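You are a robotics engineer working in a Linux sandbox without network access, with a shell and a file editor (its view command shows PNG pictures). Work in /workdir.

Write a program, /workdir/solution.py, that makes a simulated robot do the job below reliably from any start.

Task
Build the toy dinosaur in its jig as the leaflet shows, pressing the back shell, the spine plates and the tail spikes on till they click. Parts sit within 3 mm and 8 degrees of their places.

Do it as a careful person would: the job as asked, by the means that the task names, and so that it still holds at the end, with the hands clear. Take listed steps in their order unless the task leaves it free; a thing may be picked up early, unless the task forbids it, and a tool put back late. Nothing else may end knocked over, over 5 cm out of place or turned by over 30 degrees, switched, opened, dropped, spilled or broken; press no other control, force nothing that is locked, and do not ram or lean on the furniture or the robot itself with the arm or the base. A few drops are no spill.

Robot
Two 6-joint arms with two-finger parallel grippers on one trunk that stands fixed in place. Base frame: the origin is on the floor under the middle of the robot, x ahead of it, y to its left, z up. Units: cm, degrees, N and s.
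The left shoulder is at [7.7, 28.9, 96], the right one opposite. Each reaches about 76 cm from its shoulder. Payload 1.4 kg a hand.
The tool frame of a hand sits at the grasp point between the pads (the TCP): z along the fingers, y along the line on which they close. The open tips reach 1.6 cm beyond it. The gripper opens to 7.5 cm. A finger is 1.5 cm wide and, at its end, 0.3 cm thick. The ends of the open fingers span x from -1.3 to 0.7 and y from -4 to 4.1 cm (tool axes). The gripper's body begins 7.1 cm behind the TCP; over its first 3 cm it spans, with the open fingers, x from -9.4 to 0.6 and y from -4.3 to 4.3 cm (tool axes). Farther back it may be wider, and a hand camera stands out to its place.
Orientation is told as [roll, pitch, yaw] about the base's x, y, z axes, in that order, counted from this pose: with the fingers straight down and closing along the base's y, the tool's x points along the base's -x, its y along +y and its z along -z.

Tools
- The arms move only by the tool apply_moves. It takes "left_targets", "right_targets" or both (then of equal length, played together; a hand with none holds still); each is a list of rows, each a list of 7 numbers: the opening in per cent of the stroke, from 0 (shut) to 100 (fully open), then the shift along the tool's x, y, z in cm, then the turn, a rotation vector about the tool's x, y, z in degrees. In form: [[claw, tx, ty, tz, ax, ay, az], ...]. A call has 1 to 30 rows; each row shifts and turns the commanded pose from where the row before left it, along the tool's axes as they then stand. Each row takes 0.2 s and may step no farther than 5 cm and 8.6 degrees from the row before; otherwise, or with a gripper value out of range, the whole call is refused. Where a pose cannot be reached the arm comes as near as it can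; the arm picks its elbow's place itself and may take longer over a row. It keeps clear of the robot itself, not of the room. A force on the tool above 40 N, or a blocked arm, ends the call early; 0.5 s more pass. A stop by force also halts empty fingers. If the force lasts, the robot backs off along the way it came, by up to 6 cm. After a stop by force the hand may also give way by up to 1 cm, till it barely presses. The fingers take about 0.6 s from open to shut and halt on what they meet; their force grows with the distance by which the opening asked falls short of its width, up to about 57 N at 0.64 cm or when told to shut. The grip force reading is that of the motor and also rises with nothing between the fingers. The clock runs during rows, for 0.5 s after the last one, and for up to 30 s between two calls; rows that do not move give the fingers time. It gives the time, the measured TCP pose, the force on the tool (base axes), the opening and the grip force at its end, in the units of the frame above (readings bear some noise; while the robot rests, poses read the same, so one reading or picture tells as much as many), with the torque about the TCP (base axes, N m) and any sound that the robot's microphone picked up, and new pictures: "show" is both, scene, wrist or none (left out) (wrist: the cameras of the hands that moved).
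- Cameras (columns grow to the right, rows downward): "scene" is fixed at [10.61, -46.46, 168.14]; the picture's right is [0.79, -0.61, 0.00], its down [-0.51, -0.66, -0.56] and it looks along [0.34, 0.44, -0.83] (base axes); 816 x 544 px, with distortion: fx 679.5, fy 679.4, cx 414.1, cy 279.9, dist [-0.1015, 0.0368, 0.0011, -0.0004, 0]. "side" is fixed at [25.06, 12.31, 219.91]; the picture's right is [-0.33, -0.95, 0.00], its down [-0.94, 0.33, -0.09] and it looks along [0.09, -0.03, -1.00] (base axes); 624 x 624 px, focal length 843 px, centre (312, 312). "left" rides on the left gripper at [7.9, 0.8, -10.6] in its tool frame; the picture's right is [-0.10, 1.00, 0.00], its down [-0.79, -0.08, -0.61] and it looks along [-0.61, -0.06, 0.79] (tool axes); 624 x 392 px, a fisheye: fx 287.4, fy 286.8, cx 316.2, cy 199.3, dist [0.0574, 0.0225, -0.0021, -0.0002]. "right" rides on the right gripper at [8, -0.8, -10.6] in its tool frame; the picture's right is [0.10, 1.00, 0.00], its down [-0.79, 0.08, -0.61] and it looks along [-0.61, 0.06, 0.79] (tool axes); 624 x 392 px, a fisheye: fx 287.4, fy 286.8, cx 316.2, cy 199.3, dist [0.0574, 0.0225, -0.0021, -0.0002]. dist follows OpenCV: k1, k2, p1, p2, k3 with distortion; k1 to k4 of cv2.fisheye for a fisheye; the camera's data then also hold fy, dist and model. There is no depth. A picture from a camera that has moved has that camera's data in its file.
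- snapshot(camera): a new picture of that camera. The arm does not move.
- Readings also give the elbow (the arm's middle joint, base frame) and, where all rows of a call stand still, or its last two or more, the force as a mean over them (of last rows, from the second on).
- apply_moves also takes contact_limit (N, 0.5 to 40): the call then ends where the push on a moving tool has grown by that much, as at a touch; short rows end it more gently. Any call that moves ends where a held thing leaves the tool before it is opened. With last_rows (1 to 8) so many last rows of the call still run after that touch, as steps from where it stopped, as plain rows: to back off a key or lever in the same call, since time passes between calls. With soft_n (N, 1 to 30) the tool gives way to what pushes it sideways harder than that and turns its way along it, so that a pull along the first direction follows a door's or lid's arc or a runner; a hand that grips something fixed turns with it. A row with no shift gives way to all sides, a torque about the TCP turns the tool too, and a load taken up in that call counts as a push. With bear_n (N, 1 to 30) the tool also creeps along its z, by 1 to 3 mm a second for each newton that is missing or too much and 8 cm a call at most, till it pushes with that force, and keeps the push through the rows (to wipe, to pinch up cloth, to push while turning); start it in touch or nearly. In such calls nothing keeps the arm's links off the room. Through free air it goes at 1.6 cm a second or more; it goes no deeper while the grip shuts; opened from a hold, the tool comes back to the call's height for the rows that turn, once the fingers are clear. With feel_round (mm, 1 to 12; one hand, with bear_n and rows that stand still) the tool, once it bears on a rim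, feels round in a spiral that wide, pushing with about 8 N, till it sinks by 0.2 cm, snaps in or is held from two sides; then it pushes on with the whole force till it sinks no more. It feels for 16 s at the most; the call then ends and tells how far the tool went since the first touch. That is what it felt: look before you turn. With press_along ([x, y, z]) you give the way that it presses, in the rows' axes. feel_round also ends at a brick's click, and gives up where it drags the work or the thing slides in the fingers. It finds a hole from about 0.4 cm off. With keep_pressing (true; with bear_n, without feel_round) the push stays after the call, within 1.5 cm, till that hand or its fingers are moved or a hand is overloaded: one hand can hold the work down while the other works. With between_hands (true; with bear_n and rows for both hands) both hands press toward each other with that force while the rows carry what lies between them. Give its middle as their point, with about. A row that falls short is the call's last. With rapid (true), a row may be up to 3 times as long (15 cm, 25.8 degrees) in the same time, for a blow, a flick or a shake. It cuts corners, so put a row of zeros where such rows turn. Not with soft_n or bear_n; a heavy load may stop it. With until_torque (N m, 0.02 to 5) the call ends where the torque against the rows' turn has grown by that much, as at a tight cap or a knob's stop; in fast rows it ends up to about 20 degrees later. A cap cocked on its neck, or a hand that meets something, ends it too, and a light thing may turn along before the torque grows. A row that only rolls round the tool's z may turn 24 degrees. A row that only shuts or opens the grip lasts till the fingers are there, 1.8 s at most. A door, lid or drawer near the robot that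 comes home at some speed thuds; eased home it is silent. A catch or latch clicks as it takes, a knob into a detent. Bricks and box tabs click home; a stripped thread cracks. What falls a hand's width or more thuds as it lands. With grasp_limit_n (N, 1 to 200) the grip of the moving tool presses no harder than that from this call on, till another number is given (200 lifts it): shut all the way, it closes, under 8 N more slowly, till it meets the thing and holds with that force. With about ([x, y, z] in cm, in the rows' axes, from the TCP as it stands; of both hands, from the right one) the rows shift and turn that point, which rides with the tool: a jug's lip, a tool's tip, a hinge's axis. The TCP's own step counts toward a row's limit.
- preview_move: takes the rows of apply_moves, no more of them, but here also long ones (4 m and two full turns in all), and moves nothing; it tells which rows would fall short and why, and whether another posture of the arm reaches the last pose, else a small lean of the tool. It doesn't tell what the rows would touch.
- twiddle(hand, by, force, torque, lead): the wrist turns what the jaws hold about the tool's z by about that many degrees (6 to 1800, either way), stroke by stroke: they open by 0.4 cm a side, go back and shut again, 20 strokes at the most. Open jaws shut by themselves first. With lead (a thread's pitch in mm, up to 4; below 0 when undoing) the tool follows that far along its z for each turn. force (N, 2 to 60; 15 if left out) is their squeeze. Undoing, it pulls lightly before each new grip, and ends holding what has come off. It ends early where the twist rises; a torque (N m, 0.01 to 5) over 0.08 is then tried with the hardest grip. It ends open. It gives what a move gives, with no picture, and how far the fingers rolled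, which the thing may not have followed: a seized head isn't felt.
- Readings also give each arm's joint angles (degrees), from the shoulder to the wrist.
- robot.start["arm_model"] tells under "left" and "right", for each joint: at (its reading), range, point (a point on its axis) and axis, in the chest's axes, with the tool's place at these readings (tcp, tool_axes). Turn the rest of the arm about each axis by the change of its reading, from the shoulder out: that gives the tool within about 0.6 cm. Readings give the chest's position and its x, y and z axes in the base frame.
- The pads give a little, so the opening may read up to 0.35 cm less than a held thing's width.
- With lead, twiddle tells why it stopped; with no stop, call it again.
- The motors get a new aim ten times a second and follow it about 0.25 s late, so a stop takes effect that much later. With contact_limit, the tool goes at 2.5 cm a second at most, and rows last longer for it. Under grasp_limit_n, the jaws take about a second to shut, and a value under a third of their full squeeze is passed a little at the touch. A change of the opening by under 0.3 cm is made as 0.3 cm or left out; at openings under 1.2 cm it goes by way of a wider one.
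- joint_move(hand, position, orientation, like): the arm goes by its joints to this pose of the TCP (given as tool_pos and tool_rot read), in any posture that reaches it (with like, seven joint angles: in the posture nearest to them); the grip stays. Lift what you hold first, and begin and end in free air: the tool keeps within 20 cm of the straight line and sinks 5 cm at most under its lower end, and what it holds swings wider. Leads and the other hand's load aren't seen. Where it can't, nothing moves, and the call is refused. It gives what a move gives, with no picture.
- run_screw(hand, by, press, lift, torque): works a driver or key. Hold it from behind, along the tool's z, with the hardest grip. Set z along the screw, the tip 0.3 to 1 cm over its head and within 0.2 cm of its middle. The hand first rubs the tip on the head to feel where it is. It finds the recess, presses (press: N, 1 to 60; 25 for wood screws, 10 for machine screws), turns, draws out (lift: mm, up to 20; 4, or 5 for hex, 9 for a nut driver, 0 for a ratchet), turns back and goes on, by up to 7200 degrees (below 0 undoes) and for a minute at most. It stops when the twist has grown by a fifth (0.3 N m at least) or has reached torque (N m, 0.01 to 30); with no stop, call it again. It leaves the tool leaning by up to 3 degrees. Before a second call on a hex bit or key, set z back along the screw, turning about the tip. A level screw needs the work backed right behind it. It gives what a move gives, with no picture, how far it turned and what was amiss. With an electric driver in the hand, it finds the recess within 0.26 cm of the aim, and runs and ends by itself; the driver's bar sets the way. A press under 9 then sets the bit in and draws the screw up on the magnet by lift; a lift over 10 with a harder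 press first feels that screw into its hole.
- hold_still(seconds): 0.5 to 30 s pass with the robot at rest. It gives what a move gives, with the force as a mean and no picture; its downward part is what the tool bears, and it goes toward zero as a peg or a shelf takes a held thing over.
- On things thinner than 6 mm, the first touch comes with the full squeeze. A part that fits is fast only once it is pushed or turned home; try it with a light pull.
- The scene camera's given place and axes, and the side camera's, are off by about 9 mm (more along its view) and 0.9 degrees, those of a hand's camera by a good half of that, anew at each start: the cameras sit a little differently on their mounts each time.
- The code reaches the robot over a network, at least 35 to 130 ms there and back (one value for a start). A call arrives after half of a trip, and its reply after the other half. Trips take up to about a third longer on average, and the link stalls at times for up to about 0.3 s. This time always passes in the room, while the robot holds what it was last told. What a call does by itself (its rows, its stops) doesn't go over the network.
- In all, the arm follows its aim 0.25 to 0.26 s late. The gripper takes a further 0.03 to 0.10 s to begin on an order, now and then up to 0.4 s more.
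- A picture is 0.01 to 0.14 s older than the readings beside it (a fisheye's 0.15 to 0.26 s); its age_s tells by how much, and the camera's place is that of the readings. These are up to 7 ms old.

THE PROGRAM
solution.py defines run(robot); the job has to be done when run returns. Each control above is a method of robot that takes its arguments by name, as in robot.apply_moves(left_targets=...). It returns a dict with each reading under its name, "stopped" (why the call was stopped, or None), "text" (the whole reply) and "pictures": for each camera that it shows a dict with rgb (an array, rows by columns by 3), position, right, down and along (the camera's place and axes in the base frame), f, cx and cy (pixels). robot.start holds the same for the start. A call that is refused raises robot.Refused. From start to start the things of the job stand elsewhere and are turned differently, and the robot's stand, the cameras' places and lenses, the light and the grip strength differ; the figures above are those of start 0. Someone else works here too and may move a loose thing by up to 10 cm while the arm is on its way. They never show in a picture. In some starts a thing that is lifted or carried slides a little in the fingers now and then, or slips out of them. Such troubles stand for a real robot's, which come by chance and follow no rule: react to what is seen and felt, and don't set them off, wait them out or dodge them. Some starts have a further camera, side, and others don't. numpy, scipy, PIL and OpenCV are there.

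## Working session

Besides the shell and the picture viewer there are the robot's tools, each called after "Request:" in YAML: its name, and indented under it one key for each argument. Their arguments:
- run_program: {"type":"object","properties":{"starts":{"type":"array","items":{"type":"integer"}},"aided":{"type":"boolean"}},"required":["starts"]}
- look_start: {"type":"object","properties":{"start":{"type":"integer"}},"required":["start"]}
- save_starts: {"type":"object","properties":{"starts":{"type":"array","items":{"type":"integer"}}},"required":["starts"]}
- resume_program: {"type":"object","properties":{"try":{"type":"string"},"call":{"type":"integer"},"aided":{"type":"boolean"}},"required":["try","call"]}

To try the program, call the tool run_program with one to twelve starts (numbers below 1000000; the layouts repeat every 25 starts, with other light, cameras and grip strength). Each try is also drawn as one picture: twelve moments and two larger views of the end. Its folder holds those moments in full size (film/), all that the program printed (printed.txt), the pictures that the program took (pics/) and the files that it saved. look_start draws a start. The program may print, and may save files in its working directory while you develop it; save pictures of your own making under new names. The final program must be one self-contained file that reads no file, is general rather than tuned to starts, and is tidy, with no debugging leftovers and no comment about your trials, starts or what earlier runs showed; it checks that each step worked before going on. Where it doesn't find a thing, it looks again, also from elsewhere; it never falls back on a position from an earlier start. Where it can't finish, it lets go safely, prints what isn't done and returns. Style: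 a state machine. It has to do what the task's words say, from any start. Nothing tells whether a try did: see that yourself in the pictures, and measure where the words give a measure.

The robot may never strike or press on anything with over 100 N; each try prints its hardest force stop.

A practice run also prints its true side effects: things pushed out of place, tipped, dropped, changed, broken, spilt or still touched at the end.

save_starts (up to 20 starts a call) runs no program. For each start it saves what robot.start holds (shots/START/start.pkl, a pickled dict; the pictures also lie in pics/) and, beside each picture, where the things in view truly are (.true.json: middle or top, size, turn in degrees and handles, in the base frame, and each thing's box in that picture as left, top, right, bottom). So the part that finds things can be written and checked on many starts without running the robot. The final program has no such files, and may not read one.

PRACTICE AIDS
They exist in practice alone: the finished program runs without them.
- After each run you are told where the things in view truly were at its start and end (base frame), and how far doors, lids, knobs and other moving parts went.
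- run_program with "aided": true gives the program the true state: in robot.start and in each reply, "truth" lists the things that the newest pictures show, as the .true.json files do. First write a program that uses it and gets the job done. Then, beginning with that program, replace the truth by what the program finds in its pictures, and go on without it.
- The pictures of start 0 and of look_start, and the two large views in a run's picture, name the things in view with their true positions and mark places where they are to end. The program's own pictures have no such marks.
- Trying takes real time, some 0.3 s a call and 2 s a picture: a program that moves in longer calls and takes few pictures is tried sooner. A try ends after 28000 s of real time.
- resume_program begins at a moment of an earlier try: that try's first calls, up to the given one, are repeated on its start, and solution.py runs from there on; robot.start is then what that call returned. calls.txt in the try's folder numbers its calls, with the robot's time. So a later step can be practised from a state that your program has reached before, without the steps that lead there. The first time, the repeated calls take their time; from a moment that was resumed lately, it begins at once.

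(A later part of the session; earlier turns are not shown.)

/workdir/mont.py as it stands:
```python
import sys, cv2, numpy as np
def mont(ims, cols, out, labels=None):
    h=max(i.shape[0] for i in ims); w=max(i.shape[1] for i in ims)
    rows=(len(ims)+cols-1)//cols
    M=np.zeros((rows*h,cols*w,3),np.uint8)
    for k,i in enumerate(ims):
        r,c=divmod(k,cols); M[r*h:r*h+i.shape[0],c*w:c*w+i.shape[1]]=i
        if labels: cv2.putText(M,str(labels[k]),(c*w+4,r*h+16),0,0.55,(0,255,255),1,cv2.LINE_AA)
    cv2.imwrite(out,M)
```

View /workdir/v/a.png

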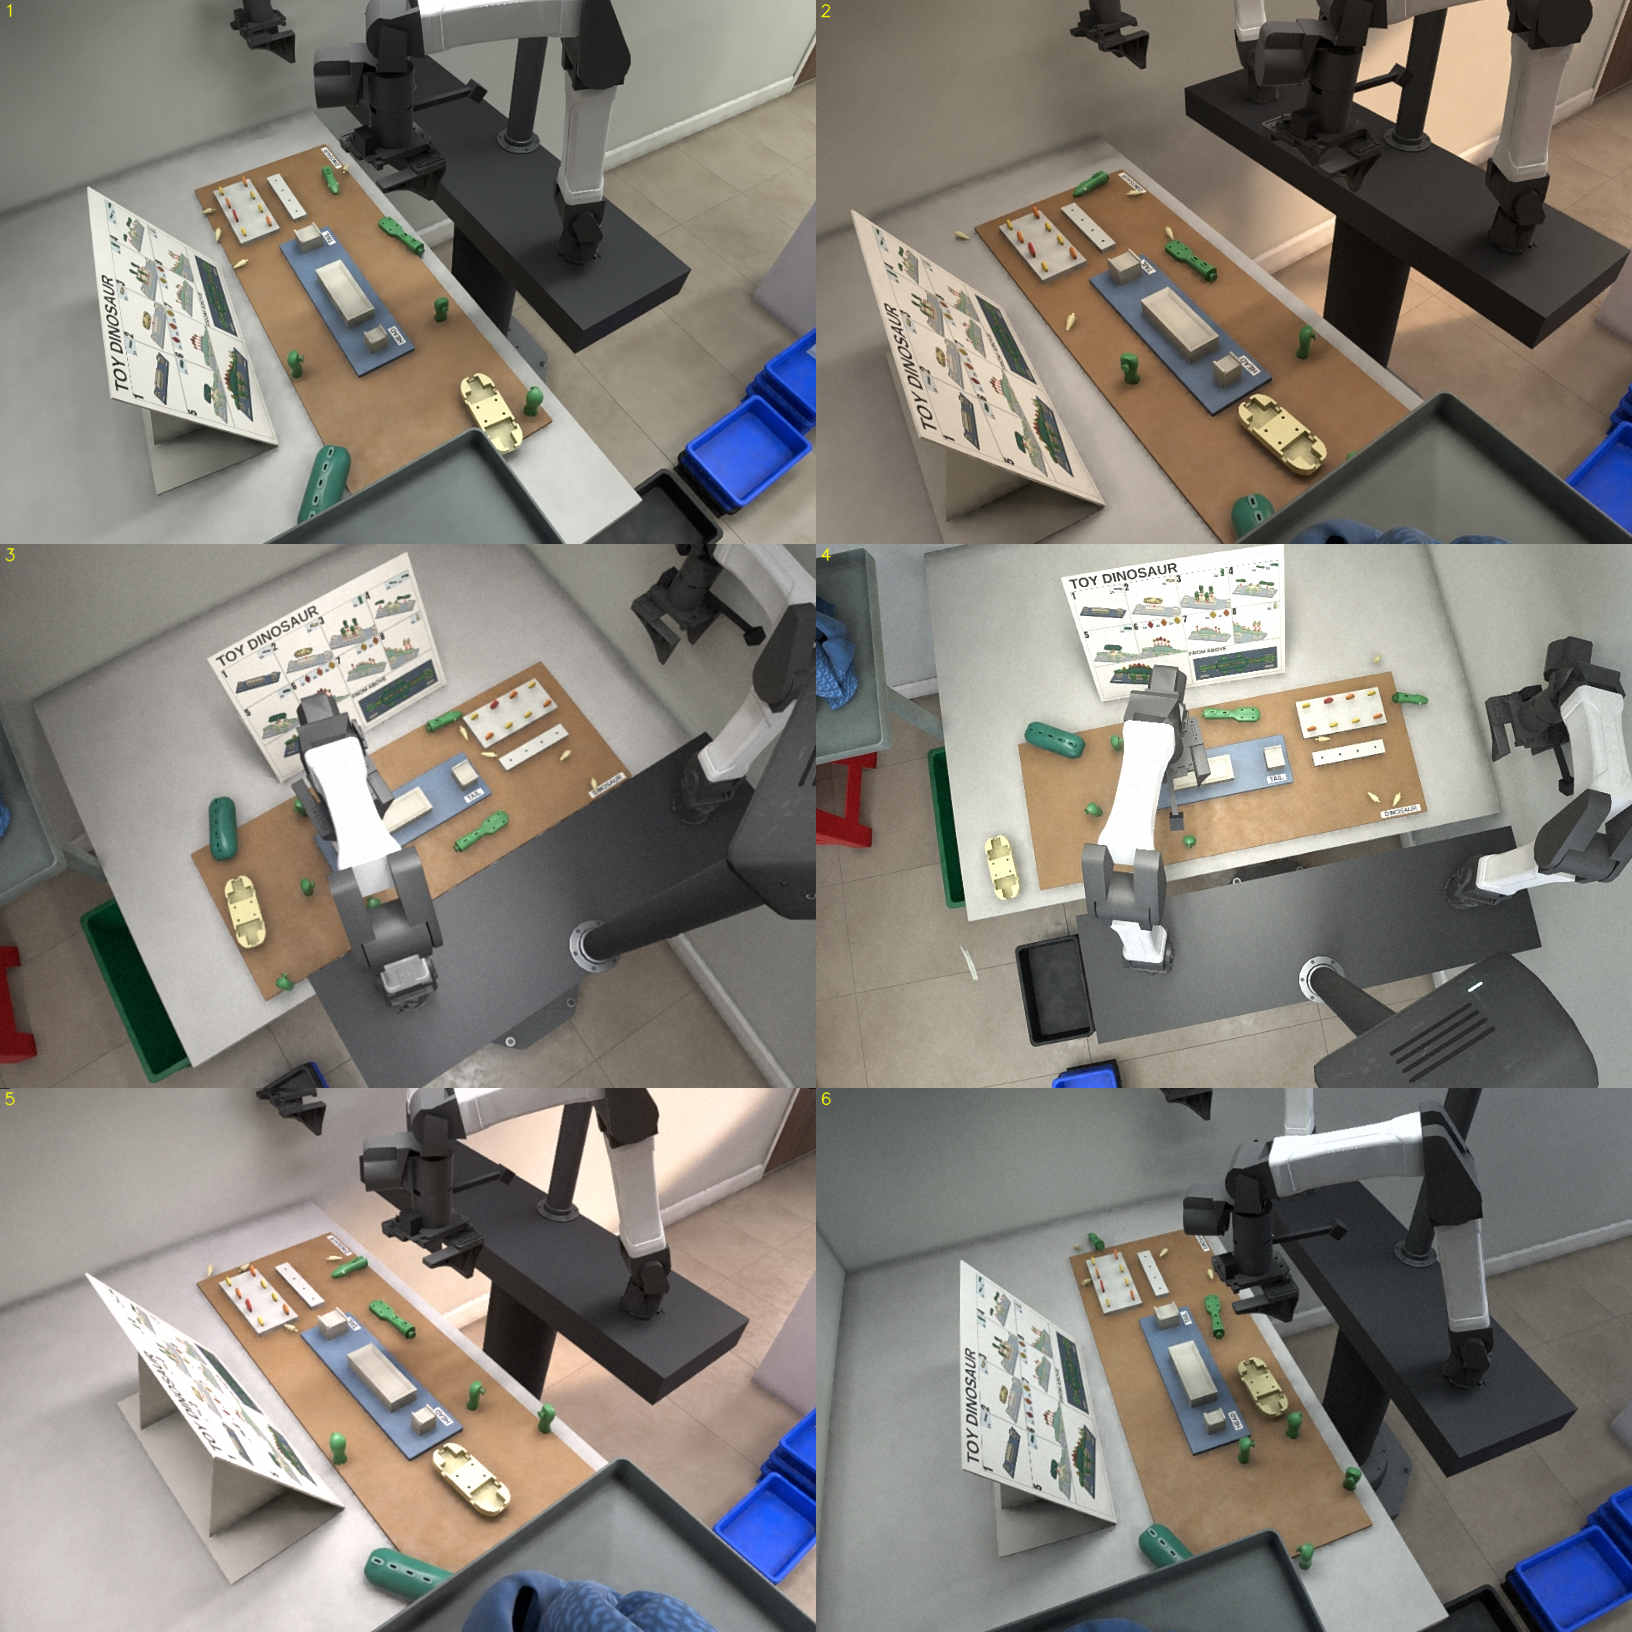

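View /workdir/v/b.png

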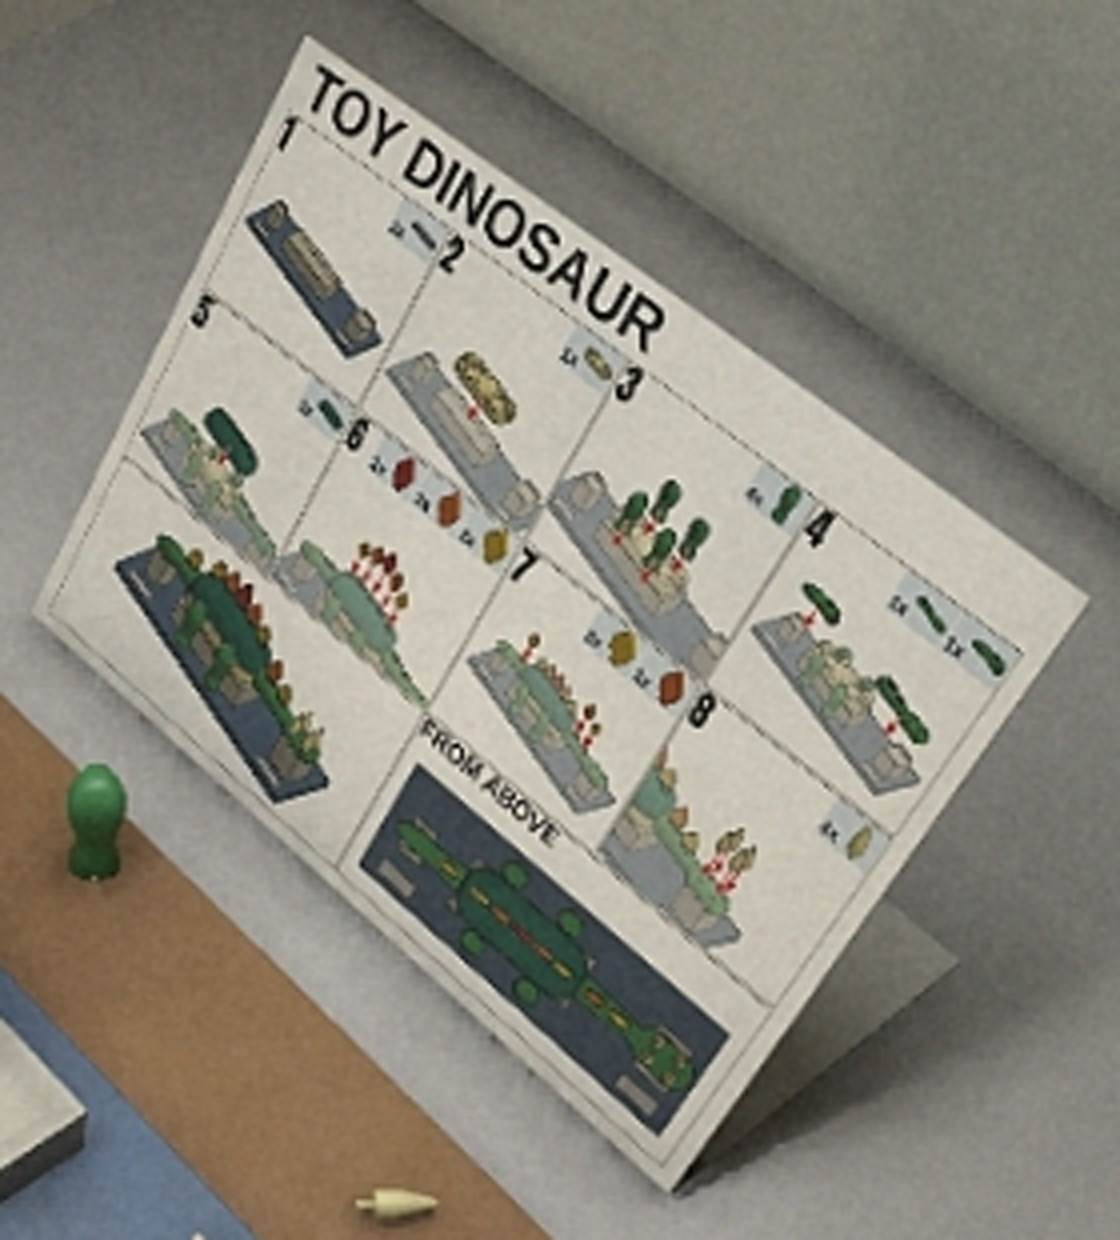

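```bash
cd /workdir; cat > lay.py <<'E'
import json,glob,pickle,numpy as np
for s in range(25):
    T={}
    for f in sorted(glob.glob(f'shots/{s}/pics/*.true.json')):
        for t in json.load(open(f))['things']:
            T[(t['name'],tuple(t['centre']))]=t
    d=pickle.load(open(f'shots/{s}/start.pkl','rb'))
    print('==',s,list(d['pictures']),d['left_tool_pos'],d['right_tool_pos'],d['chest position'],'scene',d['pictures']['scene']['position'],d['pictures']['scene']['f'], 'side',d['pictures'].get('side',{}).get('position'))
    o=[]
    for k in sorted(T):
        t=T[k]
        if 'plate' in t['name']:
            if 'large' not in t['name']: continue
        o.append(f"{t['name'].replace('dinosaur ','').replace(' shell','').replace(' spine plate','')} {t['centre']} {t['yaw']:.0f}"+(f" T{t['tilt']}" if t['tilt'] else ''))
    print('; '.join(o))
E
python3 lay.py
```

```text
== 0 ['scene', 'right', 'left', 'side'] [31.47, 10.57, 95.21] [25.92, -46.74, 94.95] [0.01, 0.02, 96.03] scene [ 10.61 -46.46 168.14] 679.5 side [ 25.06  12.31 219.91]
back [47.3, 32.4, 74.9] -178; belly [30.1, 30.9, 74.1] 82; head [34.6, -19.3, 74.1] 8; leg [36.7, 39.4, 75.6] -6; leg [39.6, 50.3, 74.8] 179; leg [44.2, 46.8, 73.2] 5 T93; leg [58.8, 10.1, 75.6] 141; tail [34.8, -8.2, 74.1] -87; large [56.5, -26.0, 75.2] -90
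== 1 ['scene', 'right', 'left', 'side'] [29.12, 16.24, 101.65] [27.15, -45.21, 95.04] [-0.03, -0.01, 96.0] scene [ 62.64  74.39 154.45] 572.1 side [  9.73 -26.2  181.73]
back [59.6, 40.3, 74.2] 48 T3; belly [32.0, 42.9, 74.1] 83; head [28.9, -22.4, 74.1] -100; leg [25.4, 45.1, 75.6] -37; leg [28.0, 22.4, 75.6] 172; leg [40.0, 49.5, 74.8] -57; leg [54.6, 19.5, 75.6] -122; tail [24.0, 0.7, 74.1] -80; large [51.5, -21.0, 75.2] -90
== 2 ['scene', 'right', 'left', 'side'] [29.83, 14.65, 99.4] [26.82, -45.99, 95.09] [0.0, 0.0, 96.0] scene [ 88.39  66.34 149.17] 669.7 side [ 26.91  13.16 183.81]
back [63.3, 40.3, 74.9] -111; belly [51.5, 29.5, 74.1] -86; head [42.5, -39.8, 74.1] -170; leg [38.2, 19.9, 75.6] -146; leg [42.8, 44.5, 74.8] 8; leg [48.1, 39.8, 75.6] 137; leg [62.0, 8.2, 75.6] 126; tail [39.8, -8.2, 74.1] -87; large [61.5, -26.0, 75.2] -90
== 3 ['scene', 'right', 'left', 'side'] [31.3, 23.83, 95.07] [29.42, -41.07, 98.49] [-0.0, 0.01, 96.0] scene [  1.32  32.66 183.4 ] 587.5 side [ 14.99 -29.78 183.43]
back [52.7, 45.4, 74.5] -21 T10; belly [34.7, 48.7, 74.1] -12; head [49.5, -5.3, 74.1] 87; leg [19.1, 48.3, 75.6] 48; leg [22.9, 27.4, 75.6] 101; leg [32.4, 36.2, 75.6] -23; leg [47.1, 30.0, 75.6] -151; tail [24.8, 1.8, 74.1] -87; large [46.5, -16.0, 75.2] -90
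== 4 ['scene', 'right', 'left', 'side'] [34.69, 18.77, 95.23] [28.85, -42.85, 94.97] [0.01, -0.01, 96.01] scene [ 13.85  14.55 191.37] 562.5 side [ 47.19  88.65 155.4 ]
back [55.3, 44.8, 74.9] -121; belly [29.8, 60.3, 73.3] -175; head [48.9, -35.0, 73.7] 78 T7; leg [26.9, 19.7, 75.6] -103; leg [27.4, 37.1, 75.6] 76; leg [37.7, 38.6, 75.6] -168; leg [51.2, 30.9, 75.6] -7; tail [53.1, 5.5, 74.1] -102; large [51.5, -16.0, 75.2] -90
== 5 ['scene', 'right', 'left', 'side'] [31.91, 10.13, 95.21] [26.32, -46.8, 95.08] [0.0, 0.01, 95.99] scene [ 84.72  70.58 151.58] 608.0 side [ -3.1   85.85 116.83]
back [62.9, 42.0, 74.5] 120 T12; belly [46.5, 34.5, 74.1] -86; head [33.1, -21.6, 74.1] 178; leg [29.6, 33.2, 75.6] 78; leg [29.9, 53.5, 74.8] -74; leg [35.6, 22.8, 75.6] -151; leg [60.0, 18.6, 75.6] -16; tail [34.8, -3.2, 74.1] -87; large [56.5, -21.0, 75.2] -90
== 6 ['scene', 'right', 'left', 'side'] [31.75, 10.05, 95.25] [24.33, -48.52, 101.01] [0.01, 0.0, 96.03] scene [ 63.4   68.86 156.56] 554.1 side [  9.66 123.19 132.41]
back [60.4, 37.7, 74.9] 113; belly [34.7, 12.3, 74.1] 92; head [54.3, -45.6, 73.7] 99 T7; leg [29.0, 36.1, 75.6] 131; leg [33.0, 22.7, 75.6] -58; leg [41.7, 44.6, 74.8] 44; leg [43.0, 24.3, 75.6] -103; tail [36.0, -9.8, 74.1] -102; large [56.5, -26.0, 75.2] -90
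== 7 ['scene', 'right', 'left', 'side'] [33.17, 21.43, 95.15] [31.72, -10.55, 95.24] [0.01, 0.01, 96.02] scene [ 75.06  75.13 152.25] 579.2 side [  9.88 103.79 174.64]
back [61.5, 46.6, 74.9] -96; belly [51.5, 39.5, 74.1] -86; head [44.7, -32.1, 73.9] 92 T3; leg [34.5, 47.1, 75.6] 27; leg [37.9, 33.8, 75.6] 2; leg [40.6, 23.0, 75.6] 129; leg [40.9, 43.9, 75.6] -9; tail [37.3, 1.5, 74.1] -129; large [61.5, -16.0, 75.2] -90
== 8 ['scene', 'right', 'left', 'side'] [31.6, 23.4, 100.58] [26.97, -4.73, 95.18] [0.01, -0.0, 96.01] scene [ 94.11 -32.47 160.45] 520.3 side [ -0.57   3.9  211.45]
back [69.9, 42.6, 74.2] -66 T4; belly [44.2, 39.4, 74.1] 97; head [34.6, -11.6, 74.1] 102; leg [35.7, 31.9, 75.6] -112; leg [36.4, 53.0, 75.6] -120; leg [38.0, 21.9, 75.6] -46; leg [44.9, 56.7, 73.1] -174 T78; tail [39.8, 1.8, 74.1] -87; large [61.5, -16.0, 75.2] -90
== 9 ['scene', 'right', 'left', 'side'] [25.36, 9.49, 101.7] [23.17, -49.07, 101.84] [-0.01, -0.01, 96.0] scene [ 90.39  43.13 154.73] 552.4 side [  8.16  89.51 108.7 ]
back [38.8, 44.4, 74.1] 2; belly [49.8, 32.3, 74.1] 22; head [23.7, -18.1, 74.1] -39; leg [43.6, 20.5, 75.6] -3; leg [47.1, 2.3, 75.6] -160; leg [47.1, 8.8, 75.6] -118; leg [48.3, 21.8, 75.6] -16; tail [49.8, -28.0, 74.1] -89; large [46.5, -31.0, 75.2] -90
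== 10 ['scene', 'right', 'left', 'side'] [32.36, 8.12, 95.31] [34.58, -18.96, 95.22] [-0.01, -0.02, 95.99] scene [ 13.34 -36.65 176.07] 487.5 side [-36.87  47.14 188.35]
back [48.0, 28.5, 74.9] -73; belly [37.0, 35.0, 74.1] -91; head [20.8, -22.9, 74.1] 123; leg [23.5, 28.7, 75.6] -9; leg [24.0, 18.8, 75.6] -63; leg [45.2, 1.0, 75.6] -18; leg [46.1, 16.0, 75.6] 79; tail [21.9, -8.5, 74.1] -126; large [46.5, -31.0, 75.2] -90
== 11 ['scene', 'right', 'left', 'side'] [31.6, 11.26, 98.96] [28.57, -17.24, 99.4] [0.01, 0.0, 96.0] scene [  4.68  78.02 139.87] 679.5 side [ 89.19  53.98 139.86]
back [47.9, 36.4, 74.9] -103; belly [24.8, 22.1, 74.1] -78; head [28.3, -21.8, 74.1] -104; leg [19.0, 37.9, 75.6] 31; leg [36.2, 39.7, 75.6] -87; leg [46.3, 24.0, 75.6] -111; leg [49.1, 13.4, 75.6] 125; tail [25.2, -1.1, 74.1] -111; large [46.5, -21.0, 75.2] -90
== 12 ['scene', 'right', 'left', 'side'] [30.57, 13.55, 98.02] [26.72, -45.78, 94.97] [0.02, 0.02, 95.99] scene [100.28  54.89 147.45] 539.8 side [ -1.12 -12.12 214.38]
back [65.1, 35.4, 74.2] 162 T4; belly [46.5, 34.5, 74.1] -86; head [65.9, -24.3, 73.3] -16; leg [33.6, 32.4, 75.6] 5; leg [33.8, 18.7, 75.6] -141; leg [37.9, 51.3, 73.1] -179 T78; leg [38.5, 41.4, 75.6] -104; tail [34.8, -3.2, 74.1] -87; large [56.5, -21.0, 75.2] -90
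== 13 ['scene', 'right', 'left', 'side'] [27.05, -2.49, 95.35] [17.44, -53.56, 98.93] [-0.01, -0.02, 96.0] scene [ 18.98 -67.13 166.05] 484.2 side [ 19.48   3.24 216.39]
back [51.0, 10.5, 74.9] -93; belly [25.0, -0.3, 74.1] 86; head [27.0, -44.2, 74.1] 54; leg [26.5, -12.9, 75.6] -86; leg [29.0, 26.9, 73.1] 157 T88; leg [45.1, 14.2, 75.6] -85; leg [66.1, 7.2, 74.8] 56; tail [31.7, -31.0, 74.1] 82; large [51.5, -46.0, 75.2] -90
== 14 ['scene', 'right', 'left', 'side'] [29.95, 14.67, 101.05] [26.65, -6.6, 97.73] [-0.01, -0.01, 96.01] scene [ 16.26 -13.79 219.02] 679.5 side [  7.26 131.98 141.78]
back [52.2, 43.7, 74.9] 80; belly [39.6, 44.6, 74.1] -78; head [30.6, -23.1, 74.1] -103; leg [26.5, 44.9, 75.6] 2; leg [27.4, 28.4, 75.6] -148; leg [41.8, 60.1, 74.8] -132; leg [64.3, 36.4, 74.8] -94; tail [24.7, 5.0, 74.1] 94; large [51.5, -16.0, 75.2] -90
== 15 ['scene', 'right', 'left', 'side'] [29.43, 15.95, 99.14] [27.75, -44.64, 94.98] [0.01, -0.0, 96.0] scene [ 94.11  55.34 151.66] 531.0 side [  1.12  -4.91 214.79]
back [64.4, 34.2, 74.2] 139 T3; belly [47.2, 39.6, 74.1] -98; head [30.3, -26.0, 74.1] -92; leg [27.8, 45.0, 74.8] 90; leg [29.9, 31.0, 75.6] 35; leg [36.3, 22.8, 75.6] -126; leg [44.6, 51.6, 74.8] 67; tail [29.8, -2.1, 74.1] 75; large [56.5, -21.0, 75.2] -90
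== 16 ['scene', 'right', 'left', 'side'] [36.76, 24.28, 95.17] [26.82, -5.4, 97.82] [0.02, 0.0, 96.01] scene [102.16 -14.93 160.82] 597.6 side [  2.39 -24.97 213.02]
back [60.8, 51.7, 74.9] 159; belly [43.9, 49.7, 74.1] 90; head [30.5, -5.9, 74.1] 106; leg [29.6, 53.2, 75.6] 74; leg [32.6, 28.6, 75.6] -106; leg [33.1, 20.7, 75.6] 98; leg [69.0, 40.6, 74.8] -73; tail [31.7, 6.2, 74.1] 45; large [56.5, -11.0, 75.2] -90
== 17 ['scene', 'right', 'left', 'side'] [25.54, 9.47, 101.63] [26.75, -45.41, 97.67] [-0.01, -0.02, 95.98] scene [ 15.16  64.65 162.64] 586.3 side [ -3.     4.52 214.18]
back [68.9, 41.8, 74.3] -35 T4; belly [51.5, 34.5, 74.1] -86; head [42.4, -34.5, 74.1] -57; leg [37.9, 18.5, 75.6] -113; leg [40.2, 27.6, 75.6] 169; leg [48.7, 53.8, 74.8] -27; leg [69.6, 32.5, 74.8] -46; tail [36.3, 1.6, 74.1] -107; large [61.5, -21.0, 75.2] -90
== 18 ['scene', 'right', 'left', 'side'] [26.34, 7.89, 100.93] [33.87, -20.12, 95.15] [0.01, -0.01, 96.01] scene [  1.84  80.26 135.73] 550.1 side [ 64.03  75.65 141.68]
back [50.7, 35.9, 74.9] -30; belly [48.4, 9.7, 74.1] 86; head [34.8, -37.9, 73.9] -130 T9; leg [17.3, 46.0, 74.8] 1; leg [23.8, 19.4, 75.6] 31; leg [30.7, 31.1, 75.6] -114; leg [38.1, 34.0, 75.6] 9; tail [24.8, -3.2, 74.1] -87; large [46.5, -21.0, 75.2] -90
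== 19 ['scene', 'right', 'left', 'side'] [30.77, 24.5, 101.05] [26.92, -4.24, 95.24] [-0.01, -0.0, 96.0] scene [ 84.54 -29.99 156.69] 483.3 side [  4.58 101.45 127.75]
back [56.3, 50.5, 74.1] -111; belly [35.7, 58.8, 74.1] -107 T8; head [65.5, -17.2, 73.3] 121; leg [21.4, 22.6, 75.6] -125; leg [27.0, 30.7, 75.6] 137; leg [36.9, 43.4, 75.6] -123; leg [49.4, 21.0, 75.6] 23; tail [21.6, 4.5, 74.1] -113; large [46.5, -11.0, 75.2] -90
== 20 ['scene', 'right', 'left', 'side'] [30.37, 25.4, 97.62] [27.03, -4.52, 95.22] [-0.01, -0.01, 96.01] scene [ 78.08  67.95 148.16] 552.6 side [ -7.72 128.05 134.66]
back [40.2, 44.4, 74.9] 41; belly [23.8, 49.2, 74.1] -146; head [26.5, -24.0, 74.1] 153; leg [19.6, 22.6, 75.6] 66; leg [27.6, 37.9, 75.6] -175; leg [33.6, 55.3, 75.6] 180; leg [57.4, 43.9, 74.8] -174; tail [24.8, 6.8, 74.1] -87; large [46.5, -11.0, 75.2] -90
== 21 ['scene', 'right', 'left', 'side'] [30.86, 12.41, 95.19] [27.09, -45.23, 101.85] [-0.01, -0.02, 95.99] scene [ 37.42  88.77 138.29] 517.2 side [ 19.51  36.03 180.11]
back [64.7, 35.1, 74.9] 73; belly [51.5, 34.5, 74.1] -86; head [52.6, -39.6, 73.8] -89 T8; leg [34.5, 24.9, 75.6] -161; leg [44.9, 28.9, 75.6] 43; leg [45.0, 51.4, 73.1] -179 T78; leg [58.0, 46.2, 75.6] -166; tail [62.2, -6.2, 74.1] -98; large [61.5, -21.0, 75.2] -90
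== 22 ['scene', 'right', 'left', 'side'] [32.8, 21.85, 95.17] [25.85, -8.44, 99.06] [-0.02, -0.01, 96.0] scene [ 19.81  94.87 140.99] 585.6 side [  4.8   -9.87 215.2 ]
back [57.0, 43.4, 74.9] -93; belly [43.1, 54.8, 74.1] 56; head [40.4, -28.2, 73.7] -41 T90; leg [29.2, 21.7, 75.6] -161; leg [32.1, 27.5, 75.6] -137; leg [37.1, 44.5, 75.6] -29; leg [70.4, 47.2, 74.8] -66; tail [32.7, 8.0, 74.1] 85; large [56.5, -11.0, 75.2] -90
== 23 ['scene', 'right', 'left', 'side'] [37.05, 21.96, 95.16] [35.14, -49.18, 95.17] [-0.01, 0.01, 96.0] scene [  9.89 -12.72 187.01] 526.2 side [-29.17  89.02 227.94]
back [54.3, 27.2, 74.9] 89; belly [40.8, 37.0, 74.1] 104; head [33.9, -38.8, 74.1] 51; leg [25.6, 40.8, 75.6] -35; leg [30.5, 21.4, 75.6] -129; leg [36.7, 49.6, 74.8] -17; leg [43.7, 23.8, 75.6] 84; tail [32.0, -23.0, 74.1] 54; large [51.5, -26.0, 75.2] -90
== 24 ['scene', 'right', 'left', 'side'] [35.05, 17.49, 95.22] [31.16, -11.56, 97.75] [-0.01, -0.01, 96.0] scene [ 22.33 -30.41 215.08] 609.2 side [ -7.66  92.24 120.38]
back [28.8, 51.9, 74.2] 91 T4; belly [36.5, 34.5, 74.1] -86; head [25.7, -34.0, 74.1] -50; leg [21.1, 30.4, 75.6] 43; leg [21.1, 39.8, 75.6] 141; leg [30.0, 38.2, 75.6] 15; leg [45.5, 40.1, 75.6] 117; tail [45.8, -1.5, 74.1] 101; large [46.5, -21.0, 75.2] -90
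```

```bash
cd /workdir; cat > base0.py <<'E'
import numpy as np, cv2, pickle
from scipy.spatial.transform import Rotation as Rot
R0=np.diag([-1.,1,-1])
def rpy(r): return Rot.from_euler('xyz',r,degrees=True).as_matrix()@R0
def to_rpy(R): return Rot.from_matrix(R@R0).as_euler('xyz',degrees=True)
class Arm:
    def __init__(s,robot,side):
        s.robot=robot; s.side=side; s.read(robot.start); s.cp=s.p.copy(); s.cR=s.R.copy(); s.claw=100
    def read(s,r):
        s.r=r; s.p=np.array(r[s.side+'_tool_pos']); s.R=rpy(r[s.side+'_tool_rot'])
    def go(s,p,R,claw=None,step=3.,rest=1,**kw):
        if claw is not None: s.claw=claw
        p=np.array(p,float)
        rv=Rot.from_matrix(s.cR.T@R).as_rotvec()
        n=int(max(1,np.ceil(np.linalg.norm(p-s.cp)/step),np.ceil(np.degrees(np.linalg.norm(rv))/7.5)))
        rows=[];Rk=s.cR
        for k in range(n):
            rows.append([s.claw,*(Rk.T@(p-s.cp)/n),*np.degrees(rv/n)]); Rk=Rk@Rot.from_rotvec(rv/n).as_matrix()
        rows+=[[s.claw,0,0,0,0,0,0]]*rest
        rows=[[float(x) for x in r] for r in rows]
        while rows:
            k2=dict(kw)
            if len(rows)>30: k2.pop('show',None)
            r=s.robot.apply_moves(**{s.side+'_targets':rows[:30]},**k2); rows=rows[30:]
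        s.cp=p;s.cR=R;s.read(r)
        print(s.side,'cmd',p.round(2),to_rpy(R).round(1),'got',s.p,r[s.side+'_tool_rot'],'F',r[s.side+'_wrist_force'],'w',r[s.side+'_width'],'t',r['time'],r['stopped'])
        return r
E
cat base0.py > solution.py; cat >> solution.py <<'E'
def run(robot):
    L=Arm(robot,'left'); Rr=Arm(robot,'right')
    r=L.go([35,35,98],rpy([0,0,0]),show='both')
    print(r['text']); print(r.keys())
    Rr.go([40,-20,98],rpy([0,0,0]),show='wrist')
    # leaflet
    Rr.go([58,-8,100],rpy([0,-30,0]),show='wrist')
    for y in (-12,-2,8):
      for x,z in ((70,101),(64,90)):
        Rr.go([x,y,z],rpy([0,-30,0]),show='wrist')
    Rr.go([50,-20,98],rpy([0,0,0]),show='wrist')
E
```

```text
(no output)
```

```bash
cd /workdir; cat > cam.py <<'E'
import numpy as np, cv2, json
def ray(c,uv):
    uv=np.array(uv,float).reshape(-1,1,2)
    K=np.array([[c['f'],0,c['cx']],[0,c.get('fy',c['f']),c['cy']],[0,0,1]])
    if c.get('model')=='fisheye': n=cv2.fisheye.undistortPoints(uv,K,np.array(c['dist']))
    else: n=cv2.undistortPoints(uv,K,np.array(c.get('dist',[0,0,0,0,0]),float))
    n=n.reshape(-1,2); d=np.c_[n,np.ones(len(n))]@np.array([c['right'],c['down'],c['along']])
    return d/np.linalg.norm(d,axis=1)[:,None]
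def onz(c,uv,z):
    d=ray(c,uv);p=np.array(c['position']);return p+d*((z-p[2])/d[:,2])[:,None]
def tri(obs):
    A=np.zeros((3,3));b=np.zeros(3)
    for c,uv in obs:
        d=ray(c,uv)[0];M=np.eye(3)-np.outer(d,d);A+=M;b+=M@np.array(c['position'])
    return np.linalg.solve(A,b)
E
python3 -c "
from cam import *
sc=json.load(open('shots/0/pics/000_scene.json'));sd=json.load(open('shots/0/pics/000_side.json'))
print(onz(sc,[(409,173),(569,317),(638,261)],72.0))
print(onz(sd,[(166,205),(391,128)],72.0))
for z in (90,95,100): print(z,onz(sc,[(477,29),(672,170)],z))
"
```

```text
[[ 64.62080469  24.84977993  72.        ]
 [ 66.01024444 -16.80004527  72.        ]
 [ 83.87834178 -16.19560679  72.        ]]
[[ 64.60655952  26.19124838  72.        ]
 [ 64.77354618 -16.43740235  72.        ]]
90 [[ 87.15406483  32.9814903   90.        ]
 [ 88.11984892 -13.2695739   90.        ]]
95 [[ 82.25618508  27.89821091  95.        ]
 [ 83.16017085 -15.3933534   95.        ]]
100 [[ 77.35830532  22.81493152 100.        ]
 [ 78.20049278 -17.51713291 100.        ]]
```

```bash
cd /workdir; cat base0.py > solution.py; cat >> solution.py <<'E'
def run(robot):
    L=Arm(robot,'left'); Rr=Arm(robot,'right')
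    r=L.go([35,35,98],rpy([0,0,0]),show='both')
    print(r['text']); print(r.keys())
    Rr.go([40,-20,98],rpy([0,0,0]),show='wrist')
    # leaflet
    Rr.go([58,-8,102],rpy([0,-45,0]),show='wrist')
    for y in (-11,0):
      for x,z in ((73,100),(69,92),(65,84)):
        Rr.go([x,y,z],rpy([0,-45,0]),show='wrist')
    Rr.go([58,-8,102],rpy([0,-45,0]))
    Rr.go([50,-30,98],rpy([0,0,0]),show='wrist')
    L.go([58,15,102],rpy([0,-45,0]),show='wrist')
    for y in (10,20):
      for x,z in ((73,100),(69,92),(65,85)):
        L.go([x,y,z],rpy([0,-45,0]),show='wrist')
    L.go([58,15,102],rpy([0,-45,0]))
E
```

```text
(no output)
```

Request:
run_program:
  starts: [0]
  aided: true

```text
start 0: the program ran to its end; ended at 36 s after 19 calls; force stops 0; side effects: none; picture: runs/003_start0/film.png
truly, at the start (base frame, cm): belly shell middle [30.1, 30.9, 74.1], turned 82.0 degrees; dinosaur leg middle [44.2, 46.8, 73.2], turned 5.0 degrees; dinosaur leg middle [58.8, 10.1, 75.6], turned 141.0 degrees; dinosaur leg middle [39.6, 50.3, 74.8], turned 179.0 degrees; dinosaur leg middle [36.7, 39.4, 75.6], turned -6.0 degrees; dinosaur head middle [34.6, -19.3, 74.1], turned 8.0 degrees; dinosaur tail middle [34.8, -8.2, 74.1], turned -87.0 degrees; back shell middle [47.3, 32.4, 74.9], turned -178.0 degrees; small spine plate middle [51.0, -26.0, 74.6], turned -90.0 degrees; medium spine plate middle [51.0, -36.0, 74.9], turned -90.0 degrees; large spine plate middle [56.5, -26.0, 75.2], turned -90.0 degrees; medium spine plate middle [51.0, -21.0, 74.9], turned -90.0 degrees; small spine plate middle [56.5, -21.0, 74.6], turned -90.0 degrees; medium spine plate middle [56.5, -31.0, 74.9], turned -90.0 degrees; small spine plate middle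 [51.0, -31.0, 74.6], turned -90.0 degrees; small spine plate middle [56.5, -36.0, 74.6], turned -90.0 degrees
truly, at the end (base frame, cm): belly shell middle [30.1, 30.9, 74.1], turned 82.0 degrees; dinosaur leg middle [44.2, 46.8, 73.2], turned 5.0 degrees; dinosaur leg middle [58.8, 10.1, 75.6], turned 141.0 degrees; dinosaur leg middle [39.6, 50.3, 74.8], turned 179.0 degrees; dinosaur leg middle [36.7, 39.4, 75.6], turned -6.0 degrees; dinosaur head middle [34.6, -19.3, 74.1], turned 8.0 degrees; dinosaur tail middle [34.8, -8.2, 74.1], turned -87.0 degrees; back shell middle [47.3, 32.4, 74.9], turned -178.0 degrees; small spine plate middle [51.0, -26.0, 74.6], turned -90.0 degrees; medium spine plate middle [51.0, -36.0, 74.9], turned -90.0 degrees; large spine plate middle [56.5, -26.0, 75.2], turned -90.0 degrees; medium spine plate middle [51.0, -21.0, 74.9], turned -90.0 degrees; small spine plate middle [56.5, -21.0, 74.6], turned -90.0 degrees; medium spine plate middle [56.5, -31.0, 74.9], turned -90.0 degrees; small spine plate middle [51.0, -31.0, 74.6], turned -90.0 degrees; small spine plate middle [56.5, -36.0, 74.6], turned -90.0 degrees
int angles', 'left_elbow', 'right_tool_pos', 'right_tool_rot', 'right_wrist_force', 'right_ft_torque', 'right_width', 'right_grasp_force', 'right_joint angles', 'right_elbow', "left joints allow a turn about the tool's z of", 'chest position', 'chest axes', 'truth', 'pictures'])
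right cmd [ 40. -20.  98.] [0. 0. 0.] got [ 39.79 -20.03  98.23] [0.4, -0.4, 0.2] F [-5.9, -2.5, -2.8] w 7.5 t 5.7 None
right cmd [ 58.  -8. 102.] [  0. -45.   0.] got [ 57.88  -8.14 102.39] [0.6, -45.2, -0.7] F [5.3, 3.1, 3.3] w 7.5 t 8.1 None
right cmd [ 73. -11. 100.] [  0. -45.   0.] got [ 61.72  -8.58 101.9 ] [0.2, -45.8, -0.4] F [-4.9, -2.7, -1.2] w 7.5 t 9.1 None
right cmd [ 69. -11.  92.] [  0. -45.   0.] got [57.91 -8.89 92.59] [-0.7, -44.1, 0.8] F [7.0, 2.8, 0.7] w 7.5 t 10.6 None
right cmd [ 65. -11.  84.] [  0. -45.   0.] got [53.86 -8.88 84.88] [-0.6, -44.3, 0.7] F [5.4, 3.0, -0.5] w 7.5 t 12.0 None
right cmd [ 73.   0. 100.] [  0. -45.   0.] got [59.62 -0.86 97.69] [0.4, -45.5, 0.0] F [-4.4, -3.8, -0.8] w 7.5 t 13.8 None
right cmd [69.  0. 92.] [  0. -45.   0.] got [55.61 -0.83 88.2 ] [-1.0, -44.1, 0.9] F [8.5, 5.5, 0.5] w 7.5 t 15.3 None
right cmd [65.  0. 84.] [  0. -45.   0.] got [51.79 -0.76 81.15] [-0.3, -44.8, 0.5] F [2.8, 2.2, -0.7] w 7.5 t 16.7 None
right cmd [ 58.  -8. 102.] [  0. -45.   0.] got [44.45 -8.65 98.32] [-1.1, -44.6, 0.5] F [0.1, 0.8, -2.4] w 7.5 t 18.9 None
right cmd [ 50. -30.  98.] [0. 0. 0.] got [ 36.31 -30.69  95.3 ] [-0.3, -0.6, -0.2] F [-5.2, 0.2, -1.0] w 7.5 t 21.3 None
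left cmd [ 58.  15. 102.] [  0. -45.   0.] got [ 57.76  15.07 102.19] [0.0, -44.9, -0.2] F [-0.3, 1.3, 0.8] w 7.5 t 24.4 None
left cmd [ 73.  10. 100.] [  0. -45.   0.] got [ 63.68  13.   101.42] [-0.1, -45.2, -0.1] F [1.3, -0.6, 0.0] w 7.5 t 25.6 None
left cmd [69. 10. 92.] [  0. -45.   0.] got [59.54 13.13 91.89] [0.8, -43.4, -1.0] F [4.0, -1.0, -0.4] w 7.5 t 27.0 None
left cmd [65. 10. 85.] [  0. -45.   0.] got [55.91 13.11 85.5 ] [0.5, -44.0, -0.8] F [5.5, -1.0, -0.2] w 7.5 t 28.4 None
left cmd [ 73.  20. 100.] [  0. -45.   0.] got [ 63.61  22.9  101.41] [0.3, -45.4, 0.0] F [-8.3, 0.8, -3.6] w 7.5 t 30.7 None
left cmd [69. 20. 92.] [  0. -45.   0.] got [59.95 23.16 92.77] [0.6, -44.5, -0.4] F [6.6, -0.8, 0.7] w 7.5 t 32.1 None
left cmd [65. 20. 85.] [  0. -45.   0.] got [55.85 23.19 85.67] [0.4, -44.2, -0.6] F [4.5, -0.9, -0.4] w 7.5 t 33.5 None
left cmd [ 58.  15. 102.] [  0. -45.   0.] got [ 48.91  18.16 102.29] [0.4, -44.1, -0.7] F [1.8, 0.4, -1.8] w 7.5 t 35.8 None
```

```bash
cd /workdir; ls runs/003_start0 runs/003_start0/pics | head -80 | tr '\n' ' '; head -40 runs/003_start0/printed.txt; head -5 runs/003_start0/calls.txt; python3 -c "
from mont import *
import glob
fs=sorted(f for f in glob.glob('runs/003_start0/pics/*.png'))
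print(fs)
"
```

```text
runs/003_start0: calls.txt film film.png pics printed.txt solution.py  runs/003_start0/pics: 000_left.json 000_left.png 000_right.json 000_right.png 000_scene.json 000_scene.png 000_side.json 000_side.png 001_left.json 001_left.png 001_scene.json 001_scene.png 002_right.json 002_right.png 003_right.json 003_right.png 005_right.json 005_right.png 006_right.json 006_right.png 007_right.json 007_right.png 008_right.json 008_right.png 010_right.json 010_right.png 011_right.json 011_right.png 014_right.json 014_right.png 015_left.json 015_left.png 017_left.json 017_left.png 018_left.json 018_left.png 019_left.json 019_left.png 020_left.json 020_left.png 022_left.json 022_left.png 023_left.json 023_left.png left cmd [35. 35. 98.] [0. 0. 0.] got [34.95 34.9  98.03] [0.2, -0.1, 0.1] F [-4.2, -1.3, -1.5] w 7.5 t 2.6 None
time: 2.6
left_tool_pos: [34.95, 34.9, 98.03]
left_tool_rot: [0.2, -0.1, 0.1]
left_wrist_force: [-4.2, -1.3, -1.5]
left_ft_torque: [0.0, -0.05, 0.03]
left_width: 7.5
left_grasp_force: 0.1
left_joint angles: [-8.2, 14.2, 0.0, 88.5, 77.2, 90.2, -8.1]
left_elbow: [14.4, 31.21, 121.59]
right_tool_pos: [25.93, -46.73, 94.95]
right_tool_rot: [-0.7, 0.3, -0.1]
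right_wrist_force: [0.5, 1.0, 0.3]
right_ft_torque: [0.0, 0.0, -0.03]
right_width: 7.5
right_grasp_force: 0.0
right_joint angles: [-34.2, 5.4, 0.0, 105.9, 68.6, 90.7, -34.0]
right_elbow: [9.71, -32.5, 122.3]
left joints allow a turn about the tool's z of: [110.0, -130.0]
chest position: [0.01, 0.02, 96.03]
chest axes: [[1.0, 0.0, 0.0], [0.0, 1.0, 0.0], [0.0, 0.0, 1.0]]
dict_keys(['stopped', 'text', 'time', 'left_tool_pos', 'left_tool_rot', 'left_wrist_force', 'left_ft_torque', 'left_width', 'left_grasp_force', 'left_joint angles', 'left_elbow', 'right_tool_pos', 'right_tool_rot', 'right_wrist_force', 'right_ft_torque', 'right_width', 'right_grasp_force', 'right_joint angles', 'right_elbow', "left joints allow a turn about the tool's z of", 'chest position', 'chest axes', 'truth', 'pictures'])
right cmd [ 40. -20.  98.] [0. 0. 0.] got [ 39.79 -20.03  98.23] [0.4, -0.4, 0.2] F [-5.9, -2.5, -2.8] w 7.5 t 5.7 None
right cmd [ 58.  -8. 102.] [  0. -45.   0.] got [ 57.88  -8.14 102.39] [0.6, -45.2, -0.7] F [5.3, 3.1, 3.3] w 7.5 t 8.1 None
right cmd [ 73. -11. 100.] [  0. -45.   0.] got [ 61.72  -8.58 101.9 ] [0.2, -45.8, -0.4] F [-4.9, -2.7, -1.2] w 7.5 t 9.1 None
right cmd [ 69. -11.  92.] [  0. -45.   0.] got [57.91 -8.89 92.59] [-0.7, -44.1, 0.8] F [7.0, 2.8, 0.7] w 7.5 t 10.6 None
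right cmd [ 65. -11.  84.] [  0. -45.   0.] got [53.86 -8.88 84.88] [-0.6, -44.3, 0.7] F [5.4, 3.0, -0.5] w 7.5 t 12.0 None
right cmd [ 73.   0. 100.] [  0. -45.   0.] got [59.62 -0.86 97.69] [0.4, -45.5, 0.0] F [-4.4, -3.8, -0.8] w 7.5 t 13.8 None
right cmd [69.  0. 92.] [  0. -45.   0.] got [55.61 -0.83 88.2 ] [-1.0, -44.1, 0.9] F [8.5, 5.5, 0.5] w 7.5 t 15.3 None
right cmd [65.  0. 84.] [  0. -45.   0.] got [51.79 -0.76 81.15] [-0.3, -44.8, 0.5] F [2.8, 2.2, -0.7] w 7.5 t 16.7 None
right cmd [ 58.  -8. 102.] [  0. -45.   0.] got [44.45 -8.65 98.32] [-1.1, -44.6, 0.5] F [0.1, 0.8, -2.4] w 7.5 t 18.9 None
right cmd [ 50. -30.  98.] [0. 0. 0.] got [ 36.31 -30.69  95.3 ] [-0.3, -0.6, -0.2] F [-5.2, 0.2, -1.0] w 7.5 t 21.3 None
left cmd [ 58.  15. 102.] [  0. -45.   0.] got [ 57.76  15.07 102.19] [0.0, -44.9, -0.2] F [-0.3, 1.3, 0.8] w 7.5 t 24.4 None
left cmd [ 73.  10. 100.] [  0. -45.   0.] got [ 63.68  13.   101.42] [-0.1, -45.2, -0.1] F [1.3, -0.6, 0.0] w 7.5 t 25.6 None
left cmd [69. 10. 92.] [  0. -45.   0.] got [59.54 13.13 91.89] [0.8, -43.4, -1.0] F [4.0, -1.0, -0.4] w 7.5 t 27.0 None
left cmd [65. 10. 85.] [  0. -45.   0.] got [55.91 13.11 85.5 ] [0.5, -44.0, -0.8] F [5.5, -1.0, -0.2] w 7.5 t 28.4 None
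left cmd [ 73.  20. 100.] [  0. -45.   0.] got [ 63.61  22.9  101.41] [0.3, -45.4, 0.0] F [-8.3, 0.8, -3.6] w 7.5 t 30.7 None
left cmd [69. 20. 92.] [  0. -45.   0.] got [59.95 23.16 92.77] [0.6, -44.5, -0.4] F [6.6, -0.8, 0.7] w 7.5 t 32.1 None
left cmd [65. 20. 85.] [  0. -45.   0.] got [55.85 23.19 85.67] [0.4, -44.2, -0.6] F [4.5, -0.9, -0.4] w 7.5 t 33.5 None
left cmd [ 58.  15. 102.] [  0. -45.   0.] got [ 48.91  18.16 102.29] [0.4, -44.1, -0.7] F [1.8, 0.4, -1.8] w 7.5 t 35.8 None
1 2.6 s apply_moves
2 5.7 s apply_moves
3 8.1 s apply_moves
4 9.1 s apply_moves
5 10.6 s apply_moves
['runs/003_start0/pics/000_left.png', 'runs/003_start0/pics/000_right.png', 'runs/003_start0/pics/000_scene.png', 'runs/003_start0/pics/000_side.png', 'runs/003_start0/pics/001_left.png', 'runs/003_start0/pics/001_scene.png', 'runs/003_start0/pics/002_right.png', 'runs/003_start0/pics/003_right.png', 'runs/003_start0/pics/005_right.png', 'runs/003_start0/pics/006_right.png', 'runs/003_start0/pics/007_right.png', 'runs/003_start0/pics/008_right.png', 'runs/003_start0/pics/010_right.png', 'runs/003_start0/pics/011_right.png', 'runs/003_start0/pics/014_right.png', 'runs/003_start0/pics/015_left.png', 'runs/003_start0/pics/017_left.png', 'runs/003_start0/pics/018_left.png', 'runs/003_start0/pics/019_left.png', 'runs/003_start0/pics/020_left.png', 'runs/003_start0/pics/022_left.png', 'runs/003_start0/pics/023_left.png']
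```

```bash
cd /workdir; python3 -c "
from mont import *
P='runs/003_start0/pics/'
fs=['005_right','006_right','007_right','017_left','018_left','019_left','020_left','022_left']
mont([cv2.rotate(cv2.imread(P+f+'.png'),cv2.ROTATE_180) for f in fs],2,'v/a.png',fs)
"
```

```text
(no output)
```

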